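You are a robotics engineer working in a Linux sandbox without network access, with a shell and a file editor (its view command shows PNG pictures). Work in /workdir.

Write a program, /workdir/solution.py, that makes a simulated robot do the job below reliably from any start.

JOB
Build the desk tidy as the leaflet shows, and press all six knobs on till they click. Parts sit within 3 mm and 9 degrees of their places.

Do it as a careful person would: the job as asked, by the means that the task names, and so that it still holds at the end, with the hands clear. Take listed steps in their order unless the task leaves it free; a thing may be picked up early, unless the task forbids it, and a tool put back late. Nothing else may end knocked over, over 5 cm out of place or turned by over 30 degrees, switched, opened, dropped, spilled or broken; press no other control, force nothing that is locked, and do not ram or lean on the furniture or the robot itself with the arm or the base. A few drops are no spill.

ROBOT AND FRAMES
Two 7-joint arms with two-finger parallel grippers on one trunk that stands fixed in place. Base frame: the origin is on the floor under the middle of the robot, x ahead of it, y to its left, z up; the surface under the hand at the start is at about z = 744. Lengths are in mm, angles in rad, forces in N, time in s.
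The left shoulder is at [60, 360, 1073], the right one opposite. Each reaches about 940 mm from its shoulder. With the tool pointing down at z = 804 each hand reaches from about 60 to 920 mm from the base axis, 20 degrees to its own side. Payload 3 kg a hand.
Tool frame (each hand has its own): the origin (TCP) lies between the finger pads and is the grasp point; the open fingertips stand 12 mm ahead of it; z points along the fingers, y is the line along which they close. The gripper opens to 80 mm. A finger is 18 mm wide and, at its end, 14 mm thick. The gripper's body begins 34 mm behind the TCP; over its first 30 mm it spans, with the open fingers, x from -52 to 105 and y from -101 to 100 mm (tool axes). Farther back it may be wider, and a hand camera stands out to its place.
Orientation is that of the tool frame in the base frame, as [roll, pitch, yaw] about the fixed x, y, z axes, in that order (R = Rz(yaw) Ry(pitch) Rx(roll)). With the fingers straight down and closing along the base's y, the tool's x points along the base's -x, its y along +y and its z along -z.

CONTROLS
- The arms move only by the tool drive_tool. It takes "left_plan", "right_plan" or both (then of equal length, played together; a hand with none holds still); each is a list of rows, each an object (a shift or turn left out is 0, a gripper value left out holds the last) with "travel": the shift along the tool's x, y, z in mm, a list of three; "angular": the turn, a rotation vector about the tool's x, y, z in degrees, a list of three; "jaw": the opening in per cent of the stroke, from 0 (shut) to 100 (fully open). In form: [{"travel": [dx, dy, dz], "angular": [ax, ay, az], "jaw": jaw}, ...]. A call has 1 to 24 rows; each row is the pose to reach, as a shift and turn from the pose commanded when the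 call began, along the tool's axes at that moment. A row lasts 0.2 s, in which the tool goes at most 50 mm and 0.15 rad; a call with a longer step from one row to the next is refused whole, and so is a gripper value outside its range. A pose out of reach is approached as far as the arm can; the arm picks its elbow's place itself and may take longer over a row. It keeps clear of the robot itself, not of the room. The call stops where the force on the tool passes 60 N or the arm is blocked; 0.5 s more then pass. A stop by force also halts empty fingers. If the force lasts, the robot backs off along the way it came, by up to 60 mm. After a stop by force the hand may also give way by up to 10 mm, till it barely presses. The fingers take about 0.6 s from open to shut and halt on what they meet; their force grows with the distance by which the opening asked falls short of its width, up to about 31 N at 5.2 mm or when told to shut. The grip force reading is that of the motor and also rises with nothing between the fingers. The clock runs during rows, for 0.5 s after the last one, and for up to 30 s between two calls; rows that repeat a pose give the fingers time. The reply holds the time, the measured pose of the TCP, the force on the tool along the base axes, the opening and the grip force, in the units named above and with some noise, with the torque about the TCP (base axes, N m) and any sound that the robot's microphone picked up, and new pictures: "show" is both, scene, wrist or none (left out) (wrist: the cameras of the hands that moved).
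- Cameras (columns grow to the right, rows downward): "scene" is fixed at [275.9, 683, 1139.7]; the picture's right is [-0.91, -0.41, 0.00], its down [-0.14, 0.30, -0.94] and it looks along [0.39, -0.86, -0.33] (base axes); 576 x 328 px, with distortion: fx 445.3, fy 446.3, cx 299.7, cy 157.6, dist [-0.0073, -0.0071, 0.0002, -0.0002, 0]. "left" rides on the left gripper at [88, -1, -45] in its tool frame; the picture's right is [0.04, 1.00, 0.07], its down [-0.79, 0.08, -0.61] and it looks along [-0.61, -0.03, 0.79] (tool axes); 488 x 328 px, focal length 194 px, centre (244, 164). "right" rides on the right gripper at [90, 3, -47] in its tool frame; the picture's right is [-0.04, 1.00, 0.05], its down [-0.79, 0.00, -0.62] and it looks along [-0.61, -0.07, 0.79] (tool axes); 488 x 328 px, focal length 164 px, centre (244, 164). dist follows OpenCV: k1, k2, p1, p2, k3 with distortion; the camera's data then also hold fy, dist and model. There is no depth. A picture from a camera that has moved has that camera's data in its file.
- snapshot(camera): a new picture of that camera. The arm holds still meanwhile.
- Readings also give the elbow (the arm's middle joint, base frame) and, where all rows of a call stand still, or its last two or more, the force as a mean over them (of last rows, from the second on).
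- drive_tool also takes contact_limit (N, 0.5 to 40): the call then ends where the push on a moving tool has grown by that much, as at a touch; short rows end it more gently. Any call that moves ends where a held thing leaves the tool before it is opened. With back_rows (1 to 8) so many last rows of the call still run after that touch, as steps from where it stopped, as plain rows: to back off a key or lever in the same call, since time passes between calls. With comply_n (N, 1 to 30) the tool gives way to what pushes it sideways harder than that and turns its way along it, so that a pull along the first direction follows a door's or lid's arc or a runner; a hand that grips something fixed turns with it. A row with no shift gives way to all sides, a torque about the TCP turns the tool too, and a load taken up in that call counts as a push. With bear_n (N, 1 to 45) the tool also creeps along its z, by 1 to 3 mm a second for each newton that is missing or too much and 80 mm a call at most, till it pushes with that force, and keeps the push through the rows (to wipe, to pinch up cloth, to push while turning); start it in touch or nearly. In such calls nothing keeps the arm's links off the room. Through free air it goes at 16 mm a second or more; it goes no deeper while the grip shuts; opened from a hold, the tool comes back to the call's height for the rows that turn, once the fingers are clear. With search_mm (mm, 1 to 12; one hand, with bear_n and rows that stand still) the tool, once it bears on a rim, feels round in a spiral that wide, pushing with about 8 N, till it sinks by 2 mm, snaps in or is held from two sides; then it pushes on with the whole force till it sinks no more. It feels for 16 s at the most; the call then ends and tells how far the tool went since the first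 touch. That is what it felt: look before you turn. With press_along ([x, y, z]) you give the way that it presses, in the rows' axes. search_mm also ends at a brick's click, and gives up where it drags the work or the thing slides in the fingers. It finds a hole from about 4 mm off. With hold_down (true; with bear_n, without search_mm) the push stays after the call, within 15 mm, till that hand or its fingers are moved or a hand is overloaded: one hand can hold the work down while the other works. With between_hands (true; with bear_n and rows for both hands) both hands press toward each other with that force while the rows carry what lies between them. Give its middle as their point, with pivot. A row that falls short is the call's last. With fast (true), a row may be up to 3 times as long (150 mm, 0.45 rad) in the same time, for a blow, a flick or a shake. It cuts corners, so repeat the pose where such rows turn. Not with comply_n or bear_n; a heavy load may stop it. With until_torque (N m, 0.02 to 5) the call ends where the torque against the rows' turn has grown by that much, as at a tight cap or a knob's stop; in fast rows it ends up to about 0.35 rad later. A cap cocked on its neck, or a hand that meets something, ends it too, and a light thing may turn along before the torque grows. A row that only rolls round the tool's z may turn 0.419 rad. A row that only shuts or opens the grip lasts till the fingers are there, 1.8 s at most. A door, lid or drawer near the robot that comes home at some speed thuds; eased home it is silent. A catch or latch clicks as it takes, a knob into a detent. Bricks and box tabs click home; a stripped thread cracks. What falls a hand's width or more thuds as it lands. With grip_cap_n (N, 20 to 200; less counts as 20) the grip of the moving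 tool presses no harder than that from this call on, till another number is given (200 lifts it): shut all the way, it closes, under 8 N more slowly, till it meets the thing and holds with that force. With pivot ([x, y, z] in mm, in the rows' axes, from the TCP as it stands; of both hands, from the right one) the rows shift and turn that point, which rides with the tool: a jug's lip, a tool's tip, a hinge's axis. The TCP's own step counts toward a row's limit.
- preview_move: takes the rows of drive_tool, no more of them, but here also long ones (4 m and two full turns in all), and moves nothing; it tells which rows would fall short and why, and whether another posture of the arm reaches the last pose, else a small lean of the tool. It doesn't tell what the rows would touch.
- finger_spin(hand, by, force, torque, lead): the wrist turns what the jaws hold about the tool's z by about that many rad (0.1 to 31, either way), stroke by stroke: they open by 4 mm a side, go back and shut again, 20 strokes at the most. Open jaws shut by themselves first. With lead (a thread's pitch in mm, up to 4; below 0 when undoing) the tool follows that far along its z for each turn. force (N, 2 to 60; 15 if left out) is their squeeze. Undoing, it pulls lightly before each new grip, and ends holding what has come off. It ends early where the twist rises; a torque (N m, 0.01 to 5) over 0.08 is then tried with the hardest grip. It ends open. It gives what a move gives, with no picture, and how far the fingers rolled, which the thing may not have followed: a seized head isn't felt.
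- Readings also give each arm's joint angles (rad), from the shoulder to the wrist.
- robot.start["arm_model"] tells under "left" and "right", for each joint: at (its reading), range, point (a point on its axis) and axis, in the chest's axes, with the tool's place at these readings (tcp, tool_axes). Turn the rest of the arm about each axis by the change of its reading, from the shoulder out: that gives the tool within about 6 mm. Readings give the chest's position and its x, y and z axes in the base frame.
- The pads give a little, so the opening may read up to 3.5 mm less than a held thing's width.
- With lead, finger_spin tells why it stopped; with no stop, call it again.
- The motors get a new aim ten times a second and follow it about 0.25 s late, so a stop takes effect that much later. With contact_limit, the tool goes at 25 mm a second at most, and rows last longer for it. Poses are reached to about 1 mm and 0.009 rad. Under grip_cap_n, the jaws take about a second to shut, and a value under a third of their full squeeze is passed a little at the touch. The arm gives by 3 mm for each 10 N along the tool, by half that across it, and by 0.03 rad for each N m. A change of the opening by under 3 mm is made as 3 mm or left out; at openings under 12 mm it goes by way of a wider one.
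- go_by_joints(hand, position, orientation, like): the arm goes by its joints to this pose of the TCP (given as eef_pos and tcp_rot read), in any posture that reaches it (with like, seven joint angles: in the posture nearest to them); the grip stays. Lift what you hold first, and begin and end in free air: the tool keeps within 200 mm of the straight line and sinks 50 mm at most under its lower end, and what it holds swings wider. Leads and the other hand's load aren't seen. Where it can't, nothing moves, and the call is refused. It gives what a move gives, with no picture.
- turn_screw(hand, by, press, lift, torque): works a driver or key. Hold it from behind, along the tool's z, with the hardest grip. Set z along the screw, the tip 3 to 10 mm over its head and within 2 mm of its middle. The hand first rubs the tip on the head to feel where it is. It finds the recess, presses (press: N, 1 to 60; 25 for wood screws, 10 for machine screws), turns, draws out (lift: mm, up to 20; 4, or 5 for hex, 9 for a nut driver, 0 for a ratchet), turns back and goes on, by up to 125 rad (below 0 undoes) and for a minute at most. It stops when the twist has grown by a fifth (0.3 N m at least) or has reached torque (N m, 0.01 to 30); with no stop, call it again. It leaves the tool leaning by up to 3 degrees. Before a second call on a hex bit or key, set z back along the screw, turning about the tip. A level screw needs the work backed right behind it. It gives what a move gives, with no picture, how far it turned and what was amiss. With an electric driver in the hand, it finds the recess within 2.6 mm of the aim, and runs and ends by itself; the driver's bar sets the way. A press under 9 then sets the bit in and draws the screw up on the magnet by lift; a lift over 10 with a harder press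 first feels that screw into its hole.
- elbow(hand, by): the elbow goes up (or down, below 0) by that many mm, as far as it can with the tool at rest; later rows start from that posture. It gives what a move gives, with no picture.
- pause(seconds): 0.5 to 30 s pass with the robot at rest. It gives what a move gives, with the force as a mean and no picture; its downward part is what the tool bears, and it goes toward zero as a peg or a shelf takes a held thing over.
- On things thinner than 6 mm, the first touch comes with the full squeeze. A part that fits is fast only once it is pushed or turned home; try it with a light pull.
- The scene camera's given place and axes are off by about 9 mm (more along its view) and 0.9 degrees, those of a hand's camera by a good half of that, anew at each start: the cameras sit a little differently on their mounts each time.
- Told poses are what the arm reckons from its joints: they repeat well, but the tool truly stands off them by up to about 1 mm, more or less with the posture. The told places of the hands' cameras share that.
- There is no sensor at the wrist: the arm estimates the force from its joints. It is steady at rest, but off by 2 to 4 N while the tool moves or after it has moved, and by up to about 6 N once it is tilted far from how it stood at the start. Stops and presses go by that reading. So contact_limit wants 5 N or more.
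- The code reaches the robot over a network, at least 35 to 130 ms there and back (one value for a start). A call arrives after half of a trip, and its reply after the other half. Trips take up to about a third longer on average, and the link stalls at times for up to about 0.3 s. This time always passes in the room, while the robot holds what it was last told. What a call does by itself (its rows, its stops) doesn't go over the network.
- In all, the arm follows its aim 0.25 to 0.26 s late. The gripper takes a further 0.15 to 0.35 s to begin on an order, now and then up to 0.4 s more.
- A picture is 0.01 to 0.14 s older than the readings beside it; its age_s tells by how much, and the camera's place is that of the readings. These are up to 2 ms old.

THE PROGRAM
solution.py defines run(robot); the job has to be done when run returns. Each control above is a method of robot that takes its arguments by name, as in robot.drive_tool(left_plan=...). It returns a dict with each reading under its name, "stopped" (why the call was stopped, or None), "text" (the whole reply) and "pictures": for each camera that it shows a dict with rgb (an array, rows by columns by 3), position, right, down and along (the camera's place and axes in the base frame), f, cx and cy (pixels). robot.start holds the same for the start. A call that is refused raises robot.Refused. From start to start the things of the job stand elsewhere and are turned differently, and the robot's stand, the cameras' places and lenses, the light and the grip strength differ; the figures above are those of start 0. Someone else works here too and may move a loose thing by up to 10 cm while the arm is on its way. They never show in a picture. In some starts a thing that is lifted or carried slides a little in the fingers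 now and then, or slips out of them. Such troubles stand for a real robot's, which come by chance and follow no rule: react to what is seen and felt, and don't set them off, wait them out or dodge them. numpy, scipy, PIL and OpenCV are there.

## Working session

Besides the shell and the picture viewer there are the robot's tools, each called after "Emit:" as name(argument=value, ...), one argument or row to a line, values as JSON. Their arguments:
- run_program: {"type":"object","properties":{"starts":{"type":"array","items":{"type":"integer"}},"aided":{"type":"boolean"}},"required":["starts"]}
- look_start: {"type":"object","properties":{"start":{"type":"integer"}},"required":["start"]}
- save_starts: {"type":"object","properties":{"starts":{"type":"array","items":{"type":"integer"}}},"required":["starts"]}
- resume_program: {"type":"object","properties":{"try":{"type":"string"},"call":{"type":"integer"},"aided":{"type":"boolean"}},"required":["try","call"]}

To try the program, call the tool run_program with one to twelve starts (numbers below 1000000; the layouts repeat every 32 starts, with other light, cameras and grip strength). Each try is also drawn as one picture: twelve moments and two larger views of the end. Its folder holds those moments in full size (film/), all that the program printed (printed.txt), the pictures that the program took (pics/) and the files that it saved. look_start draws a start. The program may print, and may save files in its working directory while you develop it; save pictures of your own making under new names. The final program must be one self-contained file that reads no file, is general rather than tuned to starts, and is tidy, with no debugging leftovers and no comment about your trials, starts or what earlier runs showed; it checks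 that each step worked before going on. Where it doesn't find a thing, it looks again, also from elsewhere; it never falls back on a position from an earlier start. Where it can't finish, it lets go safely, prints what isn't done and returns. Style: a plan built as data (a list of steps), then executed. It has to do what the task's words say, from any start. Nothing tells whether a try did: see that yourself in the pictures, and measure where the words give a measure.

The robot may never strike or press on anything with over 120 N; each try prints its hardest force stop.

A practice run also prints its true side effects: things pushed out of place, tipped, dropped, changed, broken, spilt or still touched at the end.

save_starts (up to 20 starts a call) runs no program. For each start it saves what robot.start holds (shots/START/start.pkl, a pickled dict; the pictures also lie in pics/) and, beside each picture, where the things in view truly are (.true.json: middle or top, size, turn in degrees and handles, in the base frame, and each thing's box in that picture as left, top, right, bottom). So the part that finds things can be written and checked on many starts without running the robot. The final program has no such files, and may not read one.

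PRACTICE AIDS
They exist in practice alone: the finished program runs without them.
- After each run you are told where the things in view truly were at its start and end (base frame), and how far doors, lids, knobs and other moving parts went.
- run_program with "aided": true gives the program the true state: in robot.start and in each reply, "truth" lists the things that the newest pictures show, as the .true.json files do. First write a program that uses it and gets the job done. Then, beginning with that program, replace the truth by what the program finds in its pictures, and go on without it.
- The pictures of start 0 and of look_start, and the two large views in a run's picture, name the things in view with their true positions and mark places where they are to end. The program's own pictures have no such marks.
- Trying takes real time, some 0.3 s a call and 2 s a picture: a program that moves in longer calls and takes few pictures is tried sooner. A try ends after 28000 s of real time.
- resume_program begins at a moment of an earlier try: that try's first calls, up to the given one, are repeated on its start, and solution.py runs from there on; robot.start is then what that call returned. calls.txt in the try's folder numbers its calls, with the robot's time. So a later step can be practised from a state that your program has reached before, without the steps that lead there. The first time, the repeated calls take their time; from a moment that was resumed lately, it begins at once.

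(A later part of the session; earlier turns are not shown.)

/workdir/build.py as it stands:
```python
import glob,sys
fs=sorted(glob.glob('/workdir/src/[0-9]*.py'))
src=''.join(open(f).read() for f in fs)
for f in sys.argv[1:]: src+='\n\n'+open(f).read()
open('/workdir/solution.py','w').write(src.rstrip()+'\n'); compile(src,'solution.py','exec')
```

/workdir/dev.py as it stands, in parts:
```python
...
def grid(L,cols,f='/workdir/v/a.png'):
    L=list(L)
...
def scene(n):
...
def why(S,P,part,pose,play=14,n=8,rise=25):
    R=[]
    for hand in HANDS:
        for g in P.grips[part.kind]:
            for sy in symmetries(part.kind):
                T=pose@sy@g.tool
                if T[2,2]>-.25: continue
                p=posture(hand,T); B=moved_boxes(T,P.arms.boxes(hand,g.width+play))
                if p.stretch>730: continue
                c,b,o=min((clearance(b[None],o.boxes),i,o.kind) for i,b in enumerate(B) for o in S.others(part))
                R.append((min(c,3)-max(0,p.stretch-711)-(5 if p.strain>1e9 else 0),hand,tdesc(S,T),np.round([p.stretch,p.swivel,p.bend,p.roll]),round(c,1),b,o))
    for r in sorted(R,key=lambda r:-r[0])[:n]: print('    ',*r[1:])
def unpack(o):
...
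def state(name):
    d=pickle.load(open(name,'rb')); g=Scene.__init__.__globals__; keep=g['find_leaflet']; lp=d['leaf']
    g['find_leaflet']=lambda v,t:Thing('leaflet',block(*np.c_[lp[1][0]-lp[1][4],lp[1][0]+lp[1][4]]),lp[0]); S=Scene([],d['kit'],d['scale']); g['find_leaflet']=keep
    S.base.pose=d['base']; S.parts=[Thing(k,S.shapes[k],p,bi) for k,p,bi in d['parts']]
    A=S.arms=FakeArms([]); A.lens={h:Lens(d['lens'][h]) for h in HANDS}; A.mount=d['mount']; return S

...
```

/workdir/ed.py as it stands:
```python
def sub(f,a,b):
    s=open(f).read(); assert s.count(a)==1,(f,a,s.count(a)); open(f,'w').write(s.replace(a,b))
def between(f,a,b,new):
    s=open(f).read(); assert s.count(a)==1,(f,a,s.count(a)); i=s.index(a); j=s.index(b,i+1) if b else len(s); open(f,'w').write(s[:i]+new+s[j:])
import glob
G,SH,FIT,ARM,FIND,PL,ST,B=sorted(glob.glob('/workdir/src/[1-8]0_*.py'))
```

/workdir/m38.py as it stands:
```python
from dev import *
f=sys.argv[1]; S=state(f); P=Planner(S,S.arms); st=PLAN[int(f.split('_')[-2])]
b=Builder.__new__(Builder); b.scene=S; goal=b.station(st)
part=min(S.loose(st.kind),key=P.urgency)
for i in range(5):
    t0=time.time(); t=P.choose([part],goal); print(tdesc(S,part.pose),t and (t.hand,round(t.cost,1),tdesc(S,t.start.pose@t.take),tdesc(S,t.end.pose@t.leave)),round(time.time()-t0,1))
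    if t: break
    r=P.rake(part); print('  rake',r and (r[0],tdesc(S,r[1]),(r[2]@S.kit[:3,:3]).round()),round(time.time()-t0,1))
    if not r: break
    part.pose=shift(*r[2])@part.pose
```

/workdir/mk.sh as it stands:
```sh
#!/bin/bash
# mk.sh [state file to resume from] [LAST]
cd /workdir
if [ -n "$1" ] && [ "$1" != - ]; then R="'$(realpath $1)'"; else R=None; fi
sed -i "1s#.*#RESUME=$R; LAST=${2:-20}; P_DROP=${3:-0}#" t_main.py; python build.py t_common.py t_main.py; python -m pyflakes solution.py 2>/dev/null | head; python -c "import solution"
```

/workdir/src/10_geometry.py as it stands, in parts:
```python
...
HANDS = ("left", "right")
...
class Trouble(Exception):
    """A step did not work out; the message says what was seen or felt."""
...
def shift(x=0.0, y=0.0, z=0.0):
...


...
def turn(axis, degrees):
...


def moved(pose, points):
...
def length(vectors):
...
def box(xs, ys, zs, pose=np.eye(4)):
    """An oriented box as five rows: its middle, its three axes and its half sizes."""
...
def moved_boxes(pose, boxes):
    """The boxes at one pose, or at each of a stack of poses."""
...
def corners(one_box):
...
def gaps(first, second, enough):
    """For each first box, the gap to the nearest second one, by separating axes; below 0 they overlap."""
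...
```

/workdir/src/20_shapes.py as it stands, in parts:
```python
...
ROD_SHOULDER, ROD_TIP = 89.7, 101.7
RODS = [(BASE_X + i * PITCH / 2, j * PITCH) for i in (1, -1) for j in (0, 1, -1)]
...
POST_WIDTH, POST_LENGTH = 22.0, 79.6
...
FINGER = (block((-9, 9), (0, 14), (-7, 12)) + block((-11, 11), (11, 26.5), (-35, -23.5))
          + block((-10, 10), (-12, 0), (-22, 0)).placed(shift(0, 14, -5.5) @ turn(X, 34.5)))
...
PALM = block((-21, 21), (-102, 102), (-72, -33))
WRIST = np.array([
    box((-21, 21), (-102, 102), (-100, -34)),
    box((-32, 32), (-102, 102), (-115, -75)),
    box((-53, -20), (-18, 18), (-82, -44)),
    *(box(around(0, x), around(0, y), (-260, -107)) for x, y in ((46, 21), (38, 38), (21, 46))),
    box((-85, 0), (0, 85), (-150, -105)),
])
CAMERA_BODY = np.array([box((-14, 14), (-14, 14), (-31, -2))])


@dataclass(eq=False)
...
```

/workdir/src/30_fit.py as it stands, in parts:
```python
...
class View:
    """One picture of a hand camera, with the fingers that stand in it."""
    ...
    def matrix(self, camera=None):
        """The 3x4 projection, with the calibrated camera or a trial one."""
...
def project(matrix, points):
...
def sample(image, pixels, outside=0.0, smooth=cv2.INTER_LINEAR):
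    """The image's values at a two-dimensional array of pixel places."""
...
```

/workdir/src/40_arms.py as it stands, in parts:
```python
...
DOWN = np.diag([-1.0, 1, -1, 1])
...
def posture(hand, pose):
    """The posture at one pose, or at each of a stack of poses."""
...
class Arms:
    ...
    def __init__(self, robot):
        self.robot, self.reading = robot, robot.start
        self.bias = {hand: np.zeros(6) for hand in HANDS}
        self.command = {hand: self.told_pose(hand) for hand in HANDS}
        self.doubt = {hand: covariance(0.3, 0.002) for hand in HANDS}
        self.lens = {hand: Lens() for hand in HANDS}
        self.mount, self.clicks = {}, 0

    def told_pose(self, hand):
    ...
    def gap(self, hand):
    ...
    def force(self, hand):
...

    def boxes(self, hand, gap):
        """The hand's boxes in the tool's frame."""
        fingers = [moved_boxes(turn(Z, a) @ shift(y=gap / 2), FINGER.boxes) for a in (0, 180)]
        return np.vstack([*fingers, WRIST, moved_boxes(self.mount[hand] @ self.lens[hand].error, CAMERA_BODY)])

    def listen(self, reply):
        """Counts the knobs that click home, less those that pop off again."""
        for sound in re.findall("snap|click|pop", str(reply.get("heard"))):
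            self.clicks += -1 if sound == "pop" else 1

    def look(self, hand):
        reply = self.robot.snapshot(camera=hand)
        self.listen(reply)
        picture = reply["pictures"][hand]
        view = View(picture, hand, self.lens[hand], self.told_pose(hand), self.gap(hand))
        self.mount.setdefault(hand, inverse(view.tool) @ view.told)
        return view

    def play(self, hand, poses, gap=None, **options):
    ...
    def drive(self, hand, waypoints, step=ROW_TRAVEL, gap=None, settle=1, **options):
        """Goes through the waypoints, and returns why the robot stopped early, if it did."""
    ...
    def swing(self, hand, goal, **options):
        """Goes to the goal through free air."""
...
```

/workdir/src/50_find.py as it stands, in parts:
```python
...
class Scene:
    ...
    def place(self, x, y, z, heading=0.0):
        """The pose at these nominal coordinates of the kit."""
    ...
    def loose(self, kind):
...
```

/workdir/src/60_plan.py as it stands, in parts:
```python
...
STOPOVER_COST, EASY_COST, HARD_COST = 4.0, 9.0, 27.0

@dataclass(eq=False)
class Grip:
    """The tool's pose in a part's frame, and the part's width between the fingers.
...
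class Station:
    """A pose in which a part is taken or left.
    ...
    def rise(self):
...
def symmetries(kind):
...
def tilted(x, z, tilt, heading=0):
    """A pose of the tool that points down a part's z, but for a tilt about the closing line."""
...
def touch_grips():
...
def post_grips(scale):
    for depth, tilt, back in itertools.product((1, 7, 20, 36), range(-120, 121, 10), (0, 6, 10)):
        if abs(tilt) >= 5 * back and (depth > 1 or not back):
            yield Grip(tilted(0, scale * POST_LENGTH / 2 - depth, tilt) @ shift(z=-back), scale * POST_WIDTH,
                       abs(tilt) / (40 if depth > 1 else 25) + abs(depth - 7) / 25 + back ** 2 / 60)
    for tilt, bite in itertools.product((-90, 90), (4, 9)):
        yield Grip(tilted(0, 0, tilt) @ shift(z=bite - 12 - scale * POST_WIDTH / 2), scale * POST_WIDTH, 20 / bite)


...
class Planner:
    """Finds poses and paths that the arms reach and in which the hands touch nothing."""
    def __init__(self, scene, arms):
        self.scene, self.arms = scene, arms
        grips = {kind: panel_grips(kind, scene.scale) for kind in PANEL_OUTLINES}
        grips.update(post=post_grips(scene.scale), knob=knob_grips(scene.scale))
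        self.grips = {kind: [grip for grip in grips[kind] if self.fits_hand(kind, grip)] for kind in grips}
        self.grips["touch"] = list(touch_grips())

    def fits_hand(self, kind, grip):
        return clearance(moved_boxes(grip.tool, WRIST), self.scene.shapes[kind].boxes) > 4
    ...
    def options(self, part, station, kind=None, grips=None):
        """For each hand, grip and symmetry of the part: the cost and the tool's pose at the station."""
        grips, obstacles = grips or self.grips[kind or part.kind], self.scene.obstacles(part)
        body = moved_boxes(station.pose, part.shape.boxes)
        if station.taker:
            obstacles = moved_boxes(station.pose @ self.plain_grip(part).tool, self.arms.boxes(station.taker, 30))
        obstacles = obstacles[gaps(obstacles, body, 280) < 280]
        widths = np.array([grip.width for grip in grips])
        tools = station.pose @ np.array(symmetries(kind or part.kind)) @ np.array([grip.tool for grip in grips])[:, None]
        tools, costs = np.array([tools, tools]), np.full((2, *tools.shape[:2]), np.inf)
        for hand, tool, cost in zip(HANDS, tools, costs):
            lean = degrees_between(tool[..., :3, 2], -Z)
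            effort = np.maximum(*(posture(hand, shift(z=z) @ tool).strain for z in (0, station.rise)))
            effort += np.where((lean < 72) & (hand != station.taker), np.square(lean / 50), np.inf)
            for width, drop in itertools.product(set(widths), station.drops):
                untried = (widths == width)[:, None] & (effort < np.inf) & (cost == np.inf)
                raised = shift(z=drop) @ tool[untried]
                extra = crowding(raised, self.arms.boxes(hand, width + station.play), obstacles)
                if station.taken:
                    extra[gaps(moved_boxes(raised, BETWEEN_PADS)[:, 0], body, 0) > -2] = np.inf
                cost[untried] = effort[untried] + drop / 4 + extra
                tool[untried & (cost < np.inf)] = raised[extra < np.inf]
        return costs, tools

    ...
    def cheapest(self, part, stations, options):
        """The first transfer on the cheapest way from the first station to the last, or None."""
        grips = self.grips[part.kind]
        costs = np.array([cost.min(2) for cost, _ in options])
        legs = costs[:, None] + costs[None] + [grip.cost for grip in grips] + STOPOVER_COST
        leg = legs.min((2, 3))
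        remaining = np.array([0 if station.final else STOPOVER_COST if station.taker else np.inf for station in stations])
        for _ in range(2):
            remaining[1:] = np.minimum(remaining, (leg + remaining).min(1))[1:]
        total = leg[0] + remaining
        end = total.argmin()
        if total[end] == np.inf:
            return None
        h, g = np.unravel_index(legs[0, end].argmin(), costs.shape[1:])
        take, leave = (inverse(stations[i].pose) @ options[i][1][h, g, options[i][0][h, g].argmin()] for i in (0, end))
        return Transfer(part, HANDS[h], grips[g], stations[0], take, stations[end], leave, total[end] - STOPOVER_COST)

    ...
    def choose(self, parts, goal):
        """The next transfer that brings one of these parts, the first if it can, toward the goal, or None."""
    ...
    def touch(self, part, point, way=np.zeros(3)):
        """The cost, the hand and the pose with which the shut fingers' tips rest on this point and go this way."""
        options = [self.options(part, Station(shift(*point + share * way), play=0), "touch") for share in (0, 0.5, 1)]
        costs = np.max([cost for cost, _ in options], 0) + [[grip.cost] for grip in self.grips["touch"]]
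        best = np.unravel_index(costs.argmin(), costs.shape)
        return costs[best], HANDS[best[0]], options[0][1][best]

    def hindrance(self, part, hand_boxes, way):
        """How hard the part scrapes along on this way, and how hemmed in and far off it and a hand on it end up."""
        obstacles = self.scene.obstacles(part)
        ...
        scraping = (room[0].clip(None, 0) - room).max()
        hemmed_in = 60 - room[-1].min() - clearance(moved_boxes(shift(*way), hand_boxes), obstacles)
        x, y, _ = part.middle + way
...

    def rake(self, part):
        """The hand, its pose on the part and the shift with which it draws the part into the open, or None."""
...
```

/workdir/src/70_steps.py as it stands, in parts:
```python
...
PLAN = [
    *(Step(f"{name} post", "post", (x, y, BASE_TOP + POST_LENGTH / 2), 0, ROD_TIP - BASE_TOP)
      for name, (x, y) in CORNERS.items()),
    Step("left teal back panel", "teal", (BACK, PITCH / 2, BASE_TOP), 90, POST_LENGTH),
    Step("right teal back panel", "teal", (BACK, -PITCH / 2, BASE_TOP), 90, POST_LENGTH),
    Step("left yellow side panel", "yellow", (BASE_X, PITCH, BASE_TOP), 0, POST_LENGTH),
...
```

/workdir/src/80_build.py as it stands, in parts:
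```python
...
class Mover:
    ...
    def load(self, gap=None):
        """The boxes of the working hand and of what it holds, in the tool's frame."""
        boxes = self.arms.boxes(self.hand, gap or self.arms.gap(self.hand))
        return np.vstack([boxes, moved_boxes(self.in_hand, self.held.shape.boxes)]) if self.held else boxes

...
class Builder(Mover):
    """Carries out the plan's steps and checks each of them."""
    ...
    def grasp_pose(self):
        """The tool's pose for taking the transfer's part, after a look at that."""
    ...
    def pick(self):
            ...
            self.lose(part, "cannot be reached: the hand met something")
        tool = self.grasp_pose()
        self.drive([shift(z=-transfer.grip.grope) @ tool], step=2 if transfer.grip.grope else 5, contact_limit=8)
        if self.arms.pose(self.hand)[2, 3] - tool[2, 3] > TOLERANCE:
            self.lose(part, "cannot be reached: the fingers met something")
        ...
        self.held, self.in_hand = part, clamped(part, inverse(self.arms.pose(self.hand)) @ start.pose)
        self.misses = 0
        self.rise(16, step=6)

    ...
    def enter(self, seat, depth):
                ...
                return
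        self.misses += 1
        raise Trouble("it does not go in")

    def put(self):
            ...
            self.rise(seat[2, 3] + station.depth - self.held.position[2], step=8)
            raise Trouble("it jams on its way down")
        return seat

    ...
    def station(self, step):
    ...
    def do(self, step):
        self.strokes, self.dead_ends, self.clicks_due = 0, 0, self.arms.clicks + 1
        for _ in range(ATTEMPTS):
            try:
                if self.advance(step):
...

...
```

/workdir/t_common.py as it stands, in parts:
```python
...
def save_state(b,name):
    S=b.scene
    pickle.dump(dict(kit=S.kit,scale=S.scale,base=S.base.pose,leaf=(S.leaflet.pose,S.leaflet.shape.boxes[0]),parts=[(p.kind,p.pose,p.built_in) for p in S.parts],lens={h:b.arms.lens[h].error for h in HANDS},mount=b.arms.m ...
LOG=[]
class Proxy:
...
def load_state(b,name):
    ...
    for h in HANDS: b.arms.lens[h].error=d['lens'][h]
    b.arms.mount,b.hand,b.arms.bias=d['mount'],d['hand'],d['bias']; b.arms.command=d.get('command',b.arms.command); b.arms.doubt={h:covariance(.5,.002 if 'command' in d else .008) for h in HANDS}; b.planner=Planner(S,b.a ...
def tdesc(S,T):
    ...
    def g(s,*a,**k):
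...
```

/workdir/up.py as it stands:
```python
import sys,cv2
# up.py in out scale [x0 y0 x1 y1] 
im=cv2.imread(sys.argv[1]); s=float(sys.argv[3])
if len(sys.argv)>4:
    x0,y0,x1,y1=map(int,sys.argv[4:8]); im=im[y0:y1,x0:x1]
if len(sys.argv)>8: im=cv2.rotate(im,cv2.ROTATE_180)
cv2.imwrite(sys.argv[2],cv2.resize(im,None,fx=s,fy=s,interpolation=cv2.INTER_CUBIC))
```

```bash
cd /workdir && python - <<'E'
from dev import *
def told(o,h='right'):
    T=shift(*o[h+'_eef_pos']); T[:3,:3]=Rotation.from_euler('xyz',o[h+'_tcp_rot']).as_matrix(); return T
L={n:o for n,k,o in pickle.load(open('runs/026_start204/log.pkl','rb'))}
for st,a in (('0_68',73),('0_90',96),('0_113',121)):
    S=state(f'runs/026_start204/state_{st}.pkl'); A,B=told(L[a]),told(L[a+1]); print(st,L[a+1]['right_ft_torque'],L[a]['right_ft_torque'])
    for s in np.r_[np.linspace(0,1,6),1.001]:
        T=A.copy(); T[:2,3]+=s*(B-A)[:2,3]
        if s>1: T=B
        bx=moved_boxes(T,S.arms.boxes('right',0)); g=gaps(bx,S.base.boxes,30); rods=S.base.boxes[-6:]; r=gaps(rods,bx,30).argmin()
        print('  ',round(s,1),g.argmin(),g.min().round(1),RODS[r],'tip in tool',moved(inverse(T),S.place(*RODS[r],ROD_TIP)[:3,3]).round(),moved(inverse(T),S.place(85,0,ROD_TIP)[:3,3]).round(),moved(inverse(T),S.place(85,70,ROD_TIP)[:3,3]).round())
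E
```

```text
0_68 [0.72, 0.75, 0.92] [0.08, -0.08, 0.15]
   0.0 7 4.6 (85.0, 70.0) tip in tool [ 40.  76. -95.] [  53.    8. -100.] [ 40.  76. -95.]
   0.2 7 5.0 (85.0, 70.0) tip in tool [ 40.  67. -95.] [  53.   -1. -100.] [ 40.  67. -95.]
   0.4 7 5.5 (85.0, 70.0) tip in tool [ 41.  58. -95.] [  54.  -10. -100.] [ 41.  58. -95.]
   0.6 7 5.9 (85.0, 70.0) tip in tool [ 41.  49. -96.] [  54.  -18. -101.] [ 41.  49. -96.]
   0.8 7 6.3 (85.0, 70.0) tip in tool [ 42.  41. -96.] [  55.  -27. -101.] [ 42.  41. -96.]
   1.0 7 6.8 (85.0, 70.0) tip in tool [ 42.  32. -96.] [  55.  -36. -101.] [ 42.  32. -96.]
   1.0 7 11.7 (85.0, 70.0) tip in tool [ 47.  34. -80.] [ 61. -34. -87.] [ 47.  34. -80.]
0_90 [0.46, 0.07, 0.69] [-0.14, -0.09, -0.34]
   0.0 7 5.1 (85.0, 70.0) tip in tool [ 40.  79. -96.] [  52.   11. -101.] [ 40.  79. -96.]
   0.2 7 5.2 (85.0, 70.0) tip in tool [ 40.  70. -96.] [  53.    2. -101.] [ 40.  70. -96.]
   0.4 7 5.3 (85.0, 70.0) tip in tool [ 41.  61. -96.] [  53.   -7. -101.] [ 41.  61. -96.]
   0.6 7 5.5 (85.0, 70.0) tip in tool [ 41.  53. -96.] [  53.  -15. -101.] [ 41.  53. -96.]
   0.8 7 5.6 (85.0, 70.0) tip in tool [ 41.  44. -96.] [  53.  -24. -101.] [ 41.  44. -96.]
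   1.0 7 5.7 (85.0, 70.0) tip in tool [ 41.  35. -96.] [  53.  -33. -101.] [ 41.  35. -96.]
   1.0 7 10.1 (85.0, 70.0) tip in tool [ 45.  38. -83.] [ 59. -30. -88.] [ 45.  38. -83.]
0_113 [-0.21, 0.16, -0.46] [-0.04, -0.14, -0.13]
   0.0 13 7.4 (85.0, 0.0) tip in tool [  51.  -16. -100.] [  51.  -16. -100.] [  56.   53. -102.]
   0.2 13 7.6 (85.0, 0.0) tip in tool [  51.  -11. -100.] [  51.  -11. -100.] [  56.   58. -102.]
   0.4 13 7.9 (85.0, 0.0) tip in tool [  51.   -6. -100.] [  51.   -6. -100.] [  56.   63. -102.]
   0.6 9 8.1 (85.0, 0.0) tip in tool [  51.   -1. -100.] [  51.   -1. -100.] [  56.   68. -102.]
   0.8 9 8.1 (85.0, 0.0) tip in tool [  50.    4. -100.] [  50.    4. -100.] [  55.   73. -102.]
   1.0 9 8.1 (85.0, 0.0) tip in tool [  50.    8. -100.] [  50.    8. -100.] [  55.   78. -102.]
   1.0 9 7.8 (85.0, 0.0) tip in tool [  50.    9. -100.] [  50.    9. -100.] [  55.   78. -102.]
```

```bash
cd /workdir && cat > t_drag.py <<'E'
def run(robot):
    r=Proxy(robot,73); b=Builder(r); load_state(b,'/workdir/runs/026_start204/state_0_68.pkl'); A=b.arms
    A.command={h:A.told_pose(h) for h in HANDS}; b.hand='right'; tool=b.aim
    A.swing('left',b.scene.place(-60,200,150,-50)@turn(Y,-35)@DOWN); L=[]
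    for i in range(4):
        L.append(A.look('left').rgb.astype('u1')[::-1,::-1,::-1]); b.drive([shift(-3,10.5,0)@b.aim],step=4); print(A.force('right'))
    cv2.imwrite('/workdir/v/a.png',np.vstack([np.hstack(L[:2]),np.hstack(L[2:])])); cv2.imwrite('a.png',np.vstack([np.hstack(L[:2]),np.hstack(L[2:])]))
E
python build.py t_common.py t_drag.py
```

```text
(no output)
```

Emit:
resume_program(
  try="026_start204",
  call=73,
  aided=true,
)

```text
start 204: the program ran to its end; ended at 155 s after 9 calls; force stops 0; side effects: tidy base is still touched; tidy base does not stay where it was left; picture: runs/027_start204/film.png
truly, at the start (base frame, mm): grooved post middle [546.0, 30.0, 780.0], turned -120.0 degrees; grooved post middle [576.0, 312.0, 741.0], turned 123.0 degrees; grooved post middle [856.0, -43.0, 741.0], turned -88.0 degrees; grooved post middle [529.0, -40.0, 780.0], turned -89.0 degrees; grooved post middle [579.0, -399.0, 780.0], turned 161.0 degrees; grooved post middle [902.0, -333.0, 741.0], turned 0.0 degrees; teal tidy panel middle [749.0, 128.0, 781.0], turned 94.0 degrees; teal tidy panel middle [775.0, -248.0, 781.0], turned 94.0 degrees; yellow tidy panel middle [571.0, 116.0, 780.0], turned -86.0 degrees; yellow tidy panel middle [597.0, -260.0, 780.0], turned -86.0 degrees; orange tidy panel middle [631.0, 120.0, 774.0], turned -86.0 degrees; purple divider middle [715.0, -252.0, 773.0], turned -86.0 degrees; pink tidy panel middle [656.0, -256.0, 766.0], turned 94.0 degrees; pink tidy panel middle [690.0, 124.0, 766.0], turned 94.0 degrees; raspberry knob middle [542.0, 82.0, 749.0], turned 61.0 degrees; raspberry knob middle [607.0, -187.0, 749.0], turned 105.0 degrees
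truly, at the end (base frame, mm): grooved post middle [545.0, 31.0, 780.0], turned -120.0 degrees; grooved post middle [576.0, 312.0, 741.0], turned 123.0 degrees; grooved post middle [856.0, -43.0, 741.0], turned -174.0 degrees; grooved post middle [529.0, -39.0, 780.0], turned -89.0 degrees; grooved post middle [580.0, -398.0, 780.0], turned 161.0 degrees; grooved post middle [902.0, -333.0, 741.0], turned 0.0 degrees; teal tidy panel middle [749.0, 129.0, 781.0], turned 94.0 degrees; teal tidy panel middle [775.0, -246.0, 781.0], turned 94.0 degrees; yellow tidy panel middle [571.0, 117.0, 780.0], turned -86.0 degrees; yellow tidy panel middle [597.0, -259.0, 780.0], turned -86.0 degrees; orange tidy panel middle [630.0, 121.0, 774.0], turned -86.0 degrees; purple divider middle [715.0, -250.0, 773.0], turned -86.0 degrees; pink tidy panel middle [656.0, -254.0, 766.0], turned 94.0 degrees; pink tidy panel middle [690.0, 125.0, 766.0], turned 94.0 degrees; raspberry knob middle [542.0, 83.0, 749.0], turned 61.0 degrees; raspberry knob middle [607.0, -186.0, 749.0], turned 105.0 degrees
[ 0.  -9.3  6.6]
[  2.1 -11.6   8.9]
[  2.9 -14.5  14.8]
[  2.5 -13.8  16.7]
```

```bash
cd /workdir && ls runs/027_start204 runs/027_start204/film | head -30 | tr '\n' ' '; python up.py runs/027_start204/a.png v/b.png 1.4 2>&1 | tail -1 || true
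```

```text
runs/027_start204: a.png calls.txt film film.png pics printed.txt solution.py  runs/027_start204/film: 00_0s.png 01_13s.png 02_24s.png 03_31s.png 04_43s.png 05_56s.png 06_67s.png 07_80s.png 08_92s.png 09_100s.png 10_143s.png 11_155s.png 
```

View /workdir/runs/027_start204/a.png

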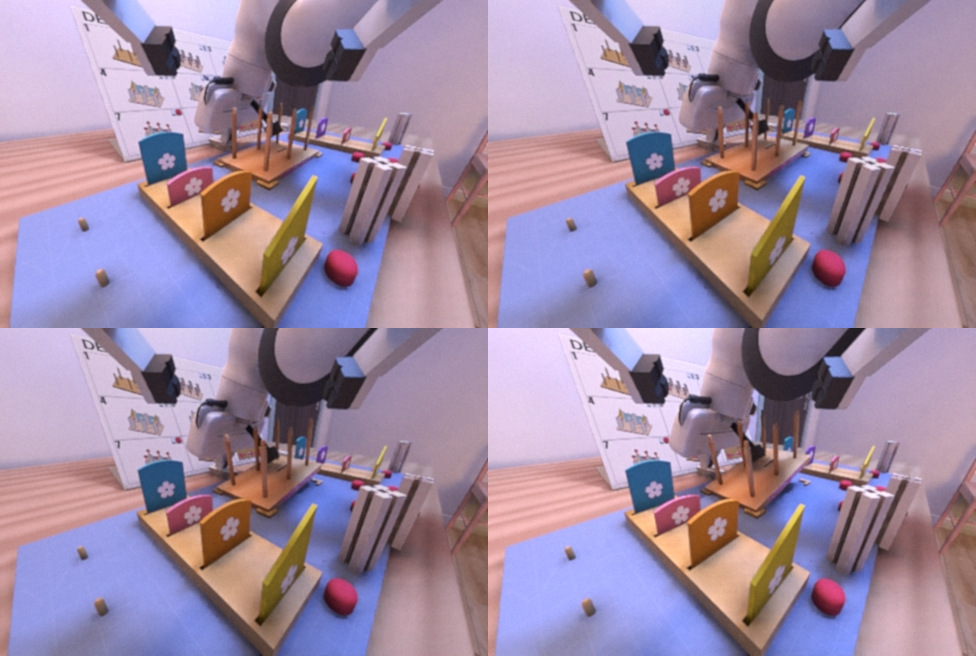

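```bash
cd /workdir; python - <<'E'
from dev import *
import json
def told(o,h='right'):
    T=shift(*o[h+'_eef_pos']); T[:3,:3]=Rotation.from_euler('xyz',o[h+'_tcp_rot']).as_matrix(); return T
O=[]
L={n:o for n,k,o in pickle.load(open('runs/026_start204/log.pkl','rb'))}
f=sorted(glob.glob('runs/027_start204/pics/*left.png'))[-4]; j=json.load(open(f[:-3]+'json')); j['rgb']=cv2.imread(f)[...,::-1]
S=state('runs/026_start204/state_0_68.pkl'); P=[(View(j,'left',S.arms.lens['left'],np.eye(4),80),told(L[73]),S,'right')]
for run in ('026_start178','026_start182'):
    W=pickle.load(open(f'runs/{run}/views.pkl','rb')); S=state(glob.glob(f'runs/{run}/state_0_*')[0])
    for a,b in zip(W,W[1:]):
        if a[0]==b[0] and a[1]['hand']!=b[1]['hand']: P.append((unpack(b[1]),a[1]['tool'],S,a[1]['hand']))
for v,T,S,h in P[:4]:
    xs,zs=np.arange(-20,130,.5),np.arange(-140,-20,.5); x,z=np.meshgrid(xs,zs); pts=moved(T,np.stack([x,0*x,z],-1))
    im=sample(v.rgb,project(v.matrix(),pts)[0],smooth=cv2.INTER_CUBIC).clip(0,255)[...,::-1].astype('u1').copy()
    for X_ in range(0,121,20):
        for Z_ in range(-120,-39,20): cv2.circle(im,(2*(X_+20),2*(Z_+140)),1,(0,255,0) if X_ else (0,0,255),-1)
    for c in corners(moved_boxes(S.arms.mount[h]@S.arms.lens[h].error,CAMERA_BODY)[0]): cv2.circle(im,(int(2*(c[0]+20)),int(2*(c[2]+140))),2,(255,255,0),-1)
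    O.append(im); print(h,(S.arms.mount[h]@S.arms.lens[h].error)[:3,3])
grid(O,4)
E
```

```text
right [ 86.73   4.65 -52.79]
right [ 92.67   0.79 -48.03]
left [ 86.04   3.69 -40.72]
right [ 82.85   8.3  -42.41]
```

View /workdir/v/a.png

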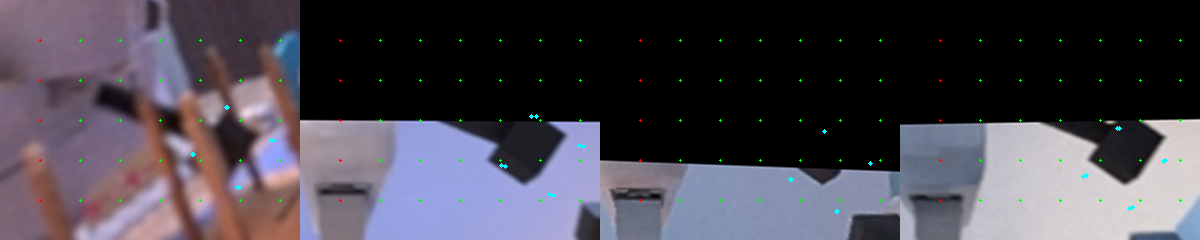

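```bash
cd /workdir && python - <<'E'
from ed import *
sub(SH,"""    box((-85, 0), (0, 85), (-150, -105)),
])
CAMERA_BODY = np.array([box((-14, 14), (-14, 14), (-31, -2))])
""","""    box((-85, 0), (0, 85), (-150, -105)),
    box((0, 62), (-8, 8), (-8, 8), shift(28, 0, -93) @ turn(Y, -21)),
    box((-14, 14), (-14, 14), (-14, 14), shift(94, 0, -67) @ turn(Y, -38)),
])
""")
sub(SH,"WRIST = np.array([","# The gripper's body, the arm's last link, and the camera on its bracket.\nWRIST = np.array([")
between(ARM,"    def boxes(self, hand, gap):","    def listen(self","")
sub(ARM,"        self.mount, self.clicks = {}, 0\n","        self.clicks = 0\n")
sub(ARM,"""        picture = reply["pictures"][hand]
        view = View(picture, hand, self.lens[hand], self.told_pose(hand), self.gap(hand))
        self.mount.setdefault(hand, inverse(view.tool) @ view.told)
        return view
""","""        return View(reply["pictures"][hand], hand, self.lens[hand], self.told_pose(hand), self.gap(hand))
""")
sub(SH,"""@dataclass(eq=False)
class Thing:""",'''def hand_boxes(gap):
    """The boxes of a hand with this opening, in the tool's frame."""
    return np.vstack([*(moved_boxes(turn(Z, a) @ shift(y=gap / 2), FINGER.boxes) for a in (0, 180)), WRIST])


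@dataclass(eq=False)
class Thing:''')
sub(PL,"self.arms.boxes(station.taker, 30)","hand_boxes(30)")
sub(PL,"self.arms.boxes(hand, width + station.play)","hand_boxes(width + station.play)")
sub(PL,"def hindrance(self, part, hand_boxes, way):","def hindrance(self, part, palm, way):")
sub(PL,"moved_boxes(shift(*way), hand_boxes)","moved_boxes(shift(*way), palm)")
sub(B,"self.arms.boxes(self.hand, gap or self.arms.gap(self.hand))","hand_boxes(gap or self.arms.gap(self.hand))")
sub(PL,"""        options = [self.options(part, Station(shift(*point + share * way), play=0), "touch") for share in (0, 0.5, 1)]
""","""        places = np.linspace(point, point + way, 1 + int(np.ceil(length(way) / 12)))
        options = [self.options(part, Station(shift(*place), play=0), "touch") for place in places]
""")
sub(PL,"""        self.grips["touch"] = list(touch_grips())
""","""        self.grips["touch"] = list(touch_grips())
        self.failed_grips = []
""")
sub(PL,"""        legs = costs[:, None] + costs[None] + [grip.cost for grip in grips] + STOPOVER_COST
""","""        legs = costs[:, None] + costs[None] + [STOPOVER_COST + grip.cost + 5 * self.failed_grips.count(grip) for grip in grips]
""")
sub(B,"""        tool = self.grasp_pose()
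        self.drive([shift(z=-transfer.grip.grope)""","""        tool = self.grasp_pose()
        self.planner.failed_grips.append(transfer.grip)
        self.drive([shift(z=-transfer.grip.grope)""")
sub(B,"""        self.misses = 0
        self.rise(16""","""        self.planner.failed_grips.pop()
        self.misses = 0
        self.rise(16""")
sub(B,"""        self.strokes, self.dead_ends, self.clicks_due = 0, 0, self.arms.clicks + 1
""","""        self.strokes, self.dead_ends, self.clicks_due = 0, 0, self.arms.clicks + 1
        self.planner.failed_grips.clear()
""")
sub(B,"""step=8)
            raise Trouble("it jams""","""step=8)
            self.misses += 1
            raise Trouble("it jams""")
s=open('t_common.py').read().replace(",mount=b.arms.mount","").replace("b.arms.mount,b.hand,b.arms.bias=d['mount'],","b.hand,b.arms.bias="); open('t_common.py','w').write(s)
s=open('dev.py').read().replace("; A.mount=d['mount']","").replace("P.arms.boxes(hand,","hand_boxes("); open('dev.py','w').write(s)
s=open('m39.py').read().replace("P.arms.boxes(hand,","hand_boxes("); open('m39.py','w').write(s)
E
for f in 023_start12/state_0_68 025_start172/state_0_135 026_start204/state_0_68 025_start168/state_5_198; do python m38.py runs/$f.pkl; done
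for r in "180 15 16" "180 16 17" "184 18 19"; do set -- $r; sed -n "/STEP $2/,/STEP $3/p" runs/026_start$1/printed.txt | grep -v "refit knob\|hold" | cut -c1-120; done
```

```text
[189, 25, 1] lean90 hd0 ('right', np.float64(19.9), '[167, 25, 6] lean20 hd0', '[-110, 273, 62] lean-70 hd149') 1.3
[187, 24, 1] lean89 hd172 None 0.1
  rake ('right', '[159, 28, 26] lean19 hd-3', array([-5., 25.,  0.])) 4.8
[183, 49, 1] lean89 hd172 None 0.1
  rake ('right', '[154, 53, 26] lean19 hd-3', array([  5., -25.,  -0.])) 4.6
[187, 24, 1] lean89 hd172 None 0.1
  rake ('right', '[159, 28, 26] lean19 hd-3', array([-5., 25.,  0.])) 4.7
[183, 49, 1] lean89 hd172 None 0.1
  rake ('right', '[154, 53, 26] lean19 hd-3', array([  5., -25.,  -0.])) 4.8
[187, 24, 1] lean89 hd172 None 0.1
  rake ('right', '[159, 28, 26] lean19 hd-3', array([-5., 25.,  0.])) 4.5
[186, 10, 1] lean90 hd2 None 0.1
  rake ('right', '[157, 9, 26] lean20 hd-3', array([ 2., 25., -0.])) 8.1
[187, 36, 0] lean90 hd2 ('right', np.float64(22.3), '[164, 35, 11] lean20 hd2', '[-113, 275, 63] lean-70 hd149') 1.2
[212, -176, 1] lean90 hd-2 None 0.1
  rake ('right', '[193, -174, 26] lean-29 hd-167', array([ -2., -50.,  -0.])) 2.3
[210, -226, 0] lean90 hd-2 ('right', np.float64(15.4), '[188, -225, 6] lean-30 hd177', '[-39, -295, 62] lean60 hd119') 1.0
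STEP 15 back left knob call 418
 pick right 3.0 [-126, 59, 13] lean0 hd-10 -> [85, 70, 105] lean0 hd0  t=717
  steer [ 0.03  0.01 11.21] [ 0.1  -0.04  0.24]
  lower -0.1 5.1 [0.22 0.09 4.92] [0.5 0.  2.9]
    #437 {'stopped': "stopped in row 2 (right hand): contact"}
  lower 2.4 -1.0 [0.32 0.07 1.42] [0.2 0.2 3.2]
    #441 {'heard': 'snap'}
  push True [-8.1, -5.4, 36.0]
    #443 {'heard': 'pop'}
  #447 refit seat 0.97/40 [ 0.04  0.32  1.04 -0.  ]
 PRESS_TOP knob
    #453 {'stopped': "stopped in row 8 (left hand): contact"}
    #457 {'heard': 'snap'}
  push True [-8.5, 4.3, 40.5]
STEP 16 back right knob call 459
STEP 16 back right knob call 459
 pick left 3.1 [-142, 3, 15] lean-15 hd-9 -> [85, -70, 107] lean-15 hd44  t=780
  steer [-0.13 -0.17 11.61] [-0.06 -0.05 -0.36]
  lower -0.0 5.1 [-0.41 -0.13  5.02] [0.4 0.9 1.1]
  lower 2.5 -1.0 [-0.4   0.02  1.52] [-1.5  1.6  6.4]
  push False [-7.8, 3.9, 57.9]
  #491 refit seat 0.95/40 [-0.09 -0.57  1.67  0.  ]
 PRESS_TOP knob
    #498 {'stopped': "stopped in row 7 (left hand): contact"}
    #502 {'heard': 'snap'}
  push True [-9.0, 6.6, 38.1]
STEP 17 front middle knob call 504
STEP 18 front right knob call 510
 pick right 2.5 [40, -369, 3] lean0 hd11 -> [16, -69, 105] lean0 hd90  t=837
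  steer [-0.47 -0.23 11.94] [ 0.46 -0.04 -0.07]
  lower -0.7 5.0 [-1.1  -0.59  4.24] [-1.7  0.5  1.7]
    #526 {'stopped': "stopped in row 2 (right hand): contact"}
  lower 3.2 -1.0 [-1.03 -0.47  2.14] [-1.7 -0.1  3.1]
    #531 {'heard': 'snap'}
    #532 {'heard': 'pop'}
  push False [-11.0, -4.3, 44.7]
  #537 refit seat 0.85/40 [ 0.91 -0.19  1.73 -0.  ]
 PRESS_TOP knob
    #541 {'stopped': "stopped in row 8 (right hand): contact"}
    #543 {'heard': 'snap'}
  push True [-7.9, -2.0, 21.1]
STEP 19 front left knob call 545
```

```bash
cd /workdir && grep -oh "'heard': [^}]*" runs/*/printed.txt | cut -c1-40 | sort | uniq -c; python - <<'E'
import glob,re
top=[];grip=[]
for f in sorted(glob.glob('/workdir/runs/0[12]*/printed.txt')):
    t=False
    for l in open(f):
        if 'PRESS_TOP' in l: t=l.split()[1]
        m=re.match(r'\s+push (\w+) \[(.*)\]',l)
        if m:
            if t in('knob',False): (top if t else grip).append((m[1]=='True',eval(m[2])))
            t=False
import numpy as np
for n,L in (('top',top),('grip',grip)): print(n,len(L),sum(a for a,b in L),np.percentile([b[2] for a,b in L if a],[0,50,90,100]),[b for a,b in L if not a][:12])
E
```

```text
      8 'heard': 'pop'
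    134 'heard': 'snap'
      6 'heard': 'snap', 'stops so far': 1
      7 'heard': 'thud'
      2 'heard': 'thud', 'stops so far': 1
top 13 11 [21.1 28.5 40.5 40.9] [(-4.3, -2.3, 30.9), (0.2, -0.7, 19.7)]
grip 133 122 [10.7  20.   36.99 49.9 ] [(-3.1, -4.1, 21.4), (-1.2, 2.1, 25.5), (-5.0, -1.8, 25.2), (-4.6, 4.1, 50.8), (-5.9, 1.5, 48.9), (-6.0, 5.3, 52.4), (-5.6, 4.8, 49.0), (-8.8, -4.4, 54.6), (-7.8, 3.9, 57.9), (-6.4, -3.2, 51.6), (-11.0, -4.3, 44.7)]
```

```bash
cd /workdir && grep -B9 -A3 "push False \[-4.3, -2.3, 30.9\]\|push False \[0.2, -0.7, 19.7\]" runs/0[12]*/printed.txt | sed 's#runs/##; s#/printed.txt##' | cut -c1-170
```

```text
016_start134-  #616 hold 0.96/24 [ 0.34 -0.   -0.33  0.   -0.03  0.  ]
016_start134-  steer True [-0.43 -0.4  12.28] [-0.11 -0.01 -0.02]
016_start134-  lower -0.4 5.1 [-0.31 -0.02  4.68] [ 3.4  2.7 -1.3]
016_start134-  lower 2.5 -1.0 [0.2  0.04 1.49] [1.5 1.3 3.5]
016_start134-  push False [-5.0, -1.8, 25.2]
016_start134-  #629 kit 0.80/998 [ 0.19  0.27 -0.02]
016_start134-  #629 refit knob 0.98/40 [-0.24 -0.22  2.29  0.  ]
016_start134- PRESS_TOP knob
016_start134-  #632 kit 0.81/778 [0.17 0.36 0.04]
016_start134:  push False [-4.3, -2.3, 30.9]
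016_start134- PRESS_TOP knob
016_start134-  #640 kit 0.81/790 [-0.08  0.14 -0.04]
016_start134:  push False [0.2, -0.7, 19.7]
016_start134-STEP 17 front middle knob call 644
016_start134- pick right 3.2 [-33, -347, 5] lean-15 hd86 -> [15, 0, 107] lean-15 hd44  t=1066
016_start134-  #647 refit knob 0.98/40 [ 0.22  0.15  0.01 -0.2 ]
```

```bash
cd /workdir && python - <<'E'
from ed import *
sub(PL,"""            for width, drop in itertools.product(set(widths), station.drops):
""","""            for width, skew, drop in itertools.product(set(widths), skews, station.drops):
""")
sub(PL,"raised = shift(z=drop) @ tool[untried]\n","raised = shift(z=drop) @ tool[untried] @ turn(Z, skew)\n")
sub(PL,"effort[untried] + drop / 4 + extra","effort[untried] + drop / 4 + abs(skew) / 2 + extra")
sub(PL,"""        for hand, tool, cost in zip(HANDS, tools, costs):
""","""        skews = (0, 6, -6, 12, -12) if station.taken and part.kind == "post" else (0,)
        for hand, tool, cost in zip(HANDS, tools, costs):
""")
E
cat > m44.py <<'E'
from dev import *
f=sys.argv[1]; S=state(f); P=Planner(S,S.arms); b=Builder.__new__(Builder); b.scene=S; goal=b.station(PLAN[0])
part=min(S.loose('post'),key=P.urgency); p0=moved(inverse(S.kit),part.position)/S.scale
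for dy in (-25,-12,0,12,25):
    out=[]
    for a in (-15,-7,0,7,15):
        part.pose=S.place(p0[0]+2,p0[1]+dy,.5,a)@turn(Y,90); s=''
        for i in range(4):
            t=P.choose([part],goal)
            if t: s+='%d'%t.cost; break
            r=P.rake(part)
            if not r: s+='X'; break
            part.pose=shift(*r[2])@part.pose; s+='r'
        out.append(s)
    print(round(p0[1]+dy),out,flush=True)
E
python m44.py runs/025_start172/state_0_135.pkl & python m44.py runs/025_start168/state_0_*.pkl > v/o.txt; wait; cat v/o.txt
```

```text
-1 ['r15', 'r17', 'r18', 'r22', 'r18']
12 ['rrrr', 'r15', 'r20', 'r15', 'r22']
24 ['rrrr', 'rrrr', '24', 'r21', 'r25']
Still running in the background as job /tmp/bash_jobs.1000/265bdf6df012 (pid 7626).
```

```bash
cat /tmp/bash_jobs.1000/265bdf6df012/stdout /tmp/bash_jobs.1000/265bdf6df012/stderr | tail -12
```

```text
-1 ['r15', 'r17', 'r18', 'r22', 'r18']
12 ['rrrr', 'r15', 'r20', 'r15', 'r22']
24 ['rrrr', 'rrrr', '24', 'r21', 'r25']
36 ['rrrr', 'rr15', 'rrrr', '23', '25']
49 ['X', 'X', 'X', 'rr21', 'rr22']
-201 ['r15', '16', '16', '16', '17']
-188 ['r14', 'r15', '17', '16', '16']
-176 ['20', 'r15', 'r15', '17', '16']
-164 ['r17', '21', 'r15', 'r15', 'r14']
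-151 ['rr13', '23', '26', 'r16', 'r15']
```

```bash
cd /workdir && cat > m45.py <<'E'
from dev import *
S=state('runs/025_start172/state_0_135.pkl'); P=Planner(S,S.arms); part=min(S.loose('post'),key=P.urgency); ob=np.vstack([S.base.boxes,S.mat.boxes,S.leaflet.boxes,S.table.boxes])
G=[(d,t,b,k) for d in (-2,1,4,7,10,13,16,20,28) for t in range(58,90,2) for b in (0,6,10,14) for k in (0,6,-6,12,-12)]
T0=np.array([tilted(0,S.scale*POST_LENGTH/2-d,-t)@shift(z=-b)@turn(Z,k) for d,t,b,k in G]+[tilted(0,S.scale*POST_LENGTH/2-d,t)@shift(z=-b)@turn(Z,k) for d,t,b,k in G]); G=G+G
for y,a in ((24,0),(24,-7),(36,0),(49,0),(0,0),(12,-15)):
    pose=S.place(189,y,.5,a)@turn(Y,-90); R=[]
    for sy in symmetries('post')[:4]:
        T=pose@sy@T0
        for h in HANDS:
            p=posture(h,T); ok=np.flatnonzero((p.strain<99)&(T[:,2,2]<-.5))
            if not len(ok): continue
            B=hand_boxes(28); g=gaps(moved_boxes(T[ok],B).reshape(-1,5,3),ob,10).reshape(len(ok),-1)
            R+=[(round(float(x.min()),1),int(x.argmin()),h[0],G[i],round(p.stretch[i]),round(p.roll[i])) for x,i in zip(g,ok)]
    print(y,a,sorted(R,reverse=True)[:2],sorted([r for r in R if r[3][2]<=10 and r[3][0]>=4],reverse=True)[:2])
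E
python m45.py
```

```text
24 0 [(3.7, 9, 'r', (13, 74, 14, -6), 712, 19), (3.3, 9, 'r', (10, 74, 14, 0), 709, 25)] [(0.1, 9, 'r', (7, 74, 10, 0), 708, 26), (-0.0, 9, 'r', (28, 66, 10, 0), 710, 30)]
24 -7 [(4.4, 10, 'r', (10, 74, 14, -6), 713, 28), (3.7, 10, 'r', (20, 70, 14, -6), 712, 31)] [(1.2, 10, 'r', (13, 72, 10, -6), 713, 29), (0.6, 10, 'r', (13, 72, 10, -12), 713, 23)]
36 0 [(3.6, 10, 'r', (20, 70, 14, 0), 713, 28), (2.9, 10, 'r', (13, 72, 14, 0), 711, 27)] [(1.5, 10, 'r', (7, 74, 10, 0), 712, 26), (1.2, 10, 'r', (13, 72, 10, 0), 713, 27)]
49 0 [(1.7, 9, 'r', (10, 72, 14, 0), 713, 28), (1.7, 7, 'r', (10, 72, 14, -6), 713, 22)] [(-1.3, 10, 'r', (7, 72, 10, -6), 712, 22), (-1.3, 9, 'r', (7, 72, 10, 0), 712, 28)]
0 0 [(1.5, 12, 'r', (16, 76, 14, 6), 712, -152), (1.5, 12, 'r', (16, 76, 14, 0), 712, -158)] [(1.0, 7, 'r', (28, 70, 10, 12), 710, 37), (1.0, 7, 'r', (28, 70, 10, -12), 710, 13)]
12 -15 [(4.8, 10, 'r', (13, 72, 14, -12), 713, 33), (3.3, 10, 'r', (28, 66, 14, -12), 713, 37)] [(1.1, 10, 'r', (10, 72, 10, -12), 712, 33), (0.7, 10, 'r', (16, 70, 10, -12), 713, 34)]
```

```bash
cd /workdir && python - <<'E'
from ed import *
sub(PL,"""    for depth, tilt, back in itertools.product((1, 7, 20, 36), range(-120, 121, 10), (0, 6, 10)):
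""","""    for depth, tilt, back in itertools.product((1, 7, 13, 20, 36), (*range(-120, 121, 10), -74, 74), (0, 6, 10)):
""")
sub(SH,"((46, 21), (38, 38), (21, 46))","((45, 20), (37, 37), (20, 45))")
E
sed -i 's/for dy in (-25,-12,0,12,25)/for dy in eval(sys.argv[2])/; s/range(4)/range(3)/' m44.py; python m44.py runs/025_start172/state_0_135.pkl 12,25 > v/o.txt & python m44.py runs/025_start172/state_0_135.pkl -12,0; wait; cat v/o.txt
```

```text
12 ['24', '20', '22', 'r20', 'r21']
24 ['rrr', '24', '20', '23', 'r22']
36 ['r26', 'r25', '19', '21', '25']
49 ['X', 'X', 'X', '19', '23']
```

```bash
cd /workdir && ./mk.sh - 20 0 && echo ok
```

```text
ok
```

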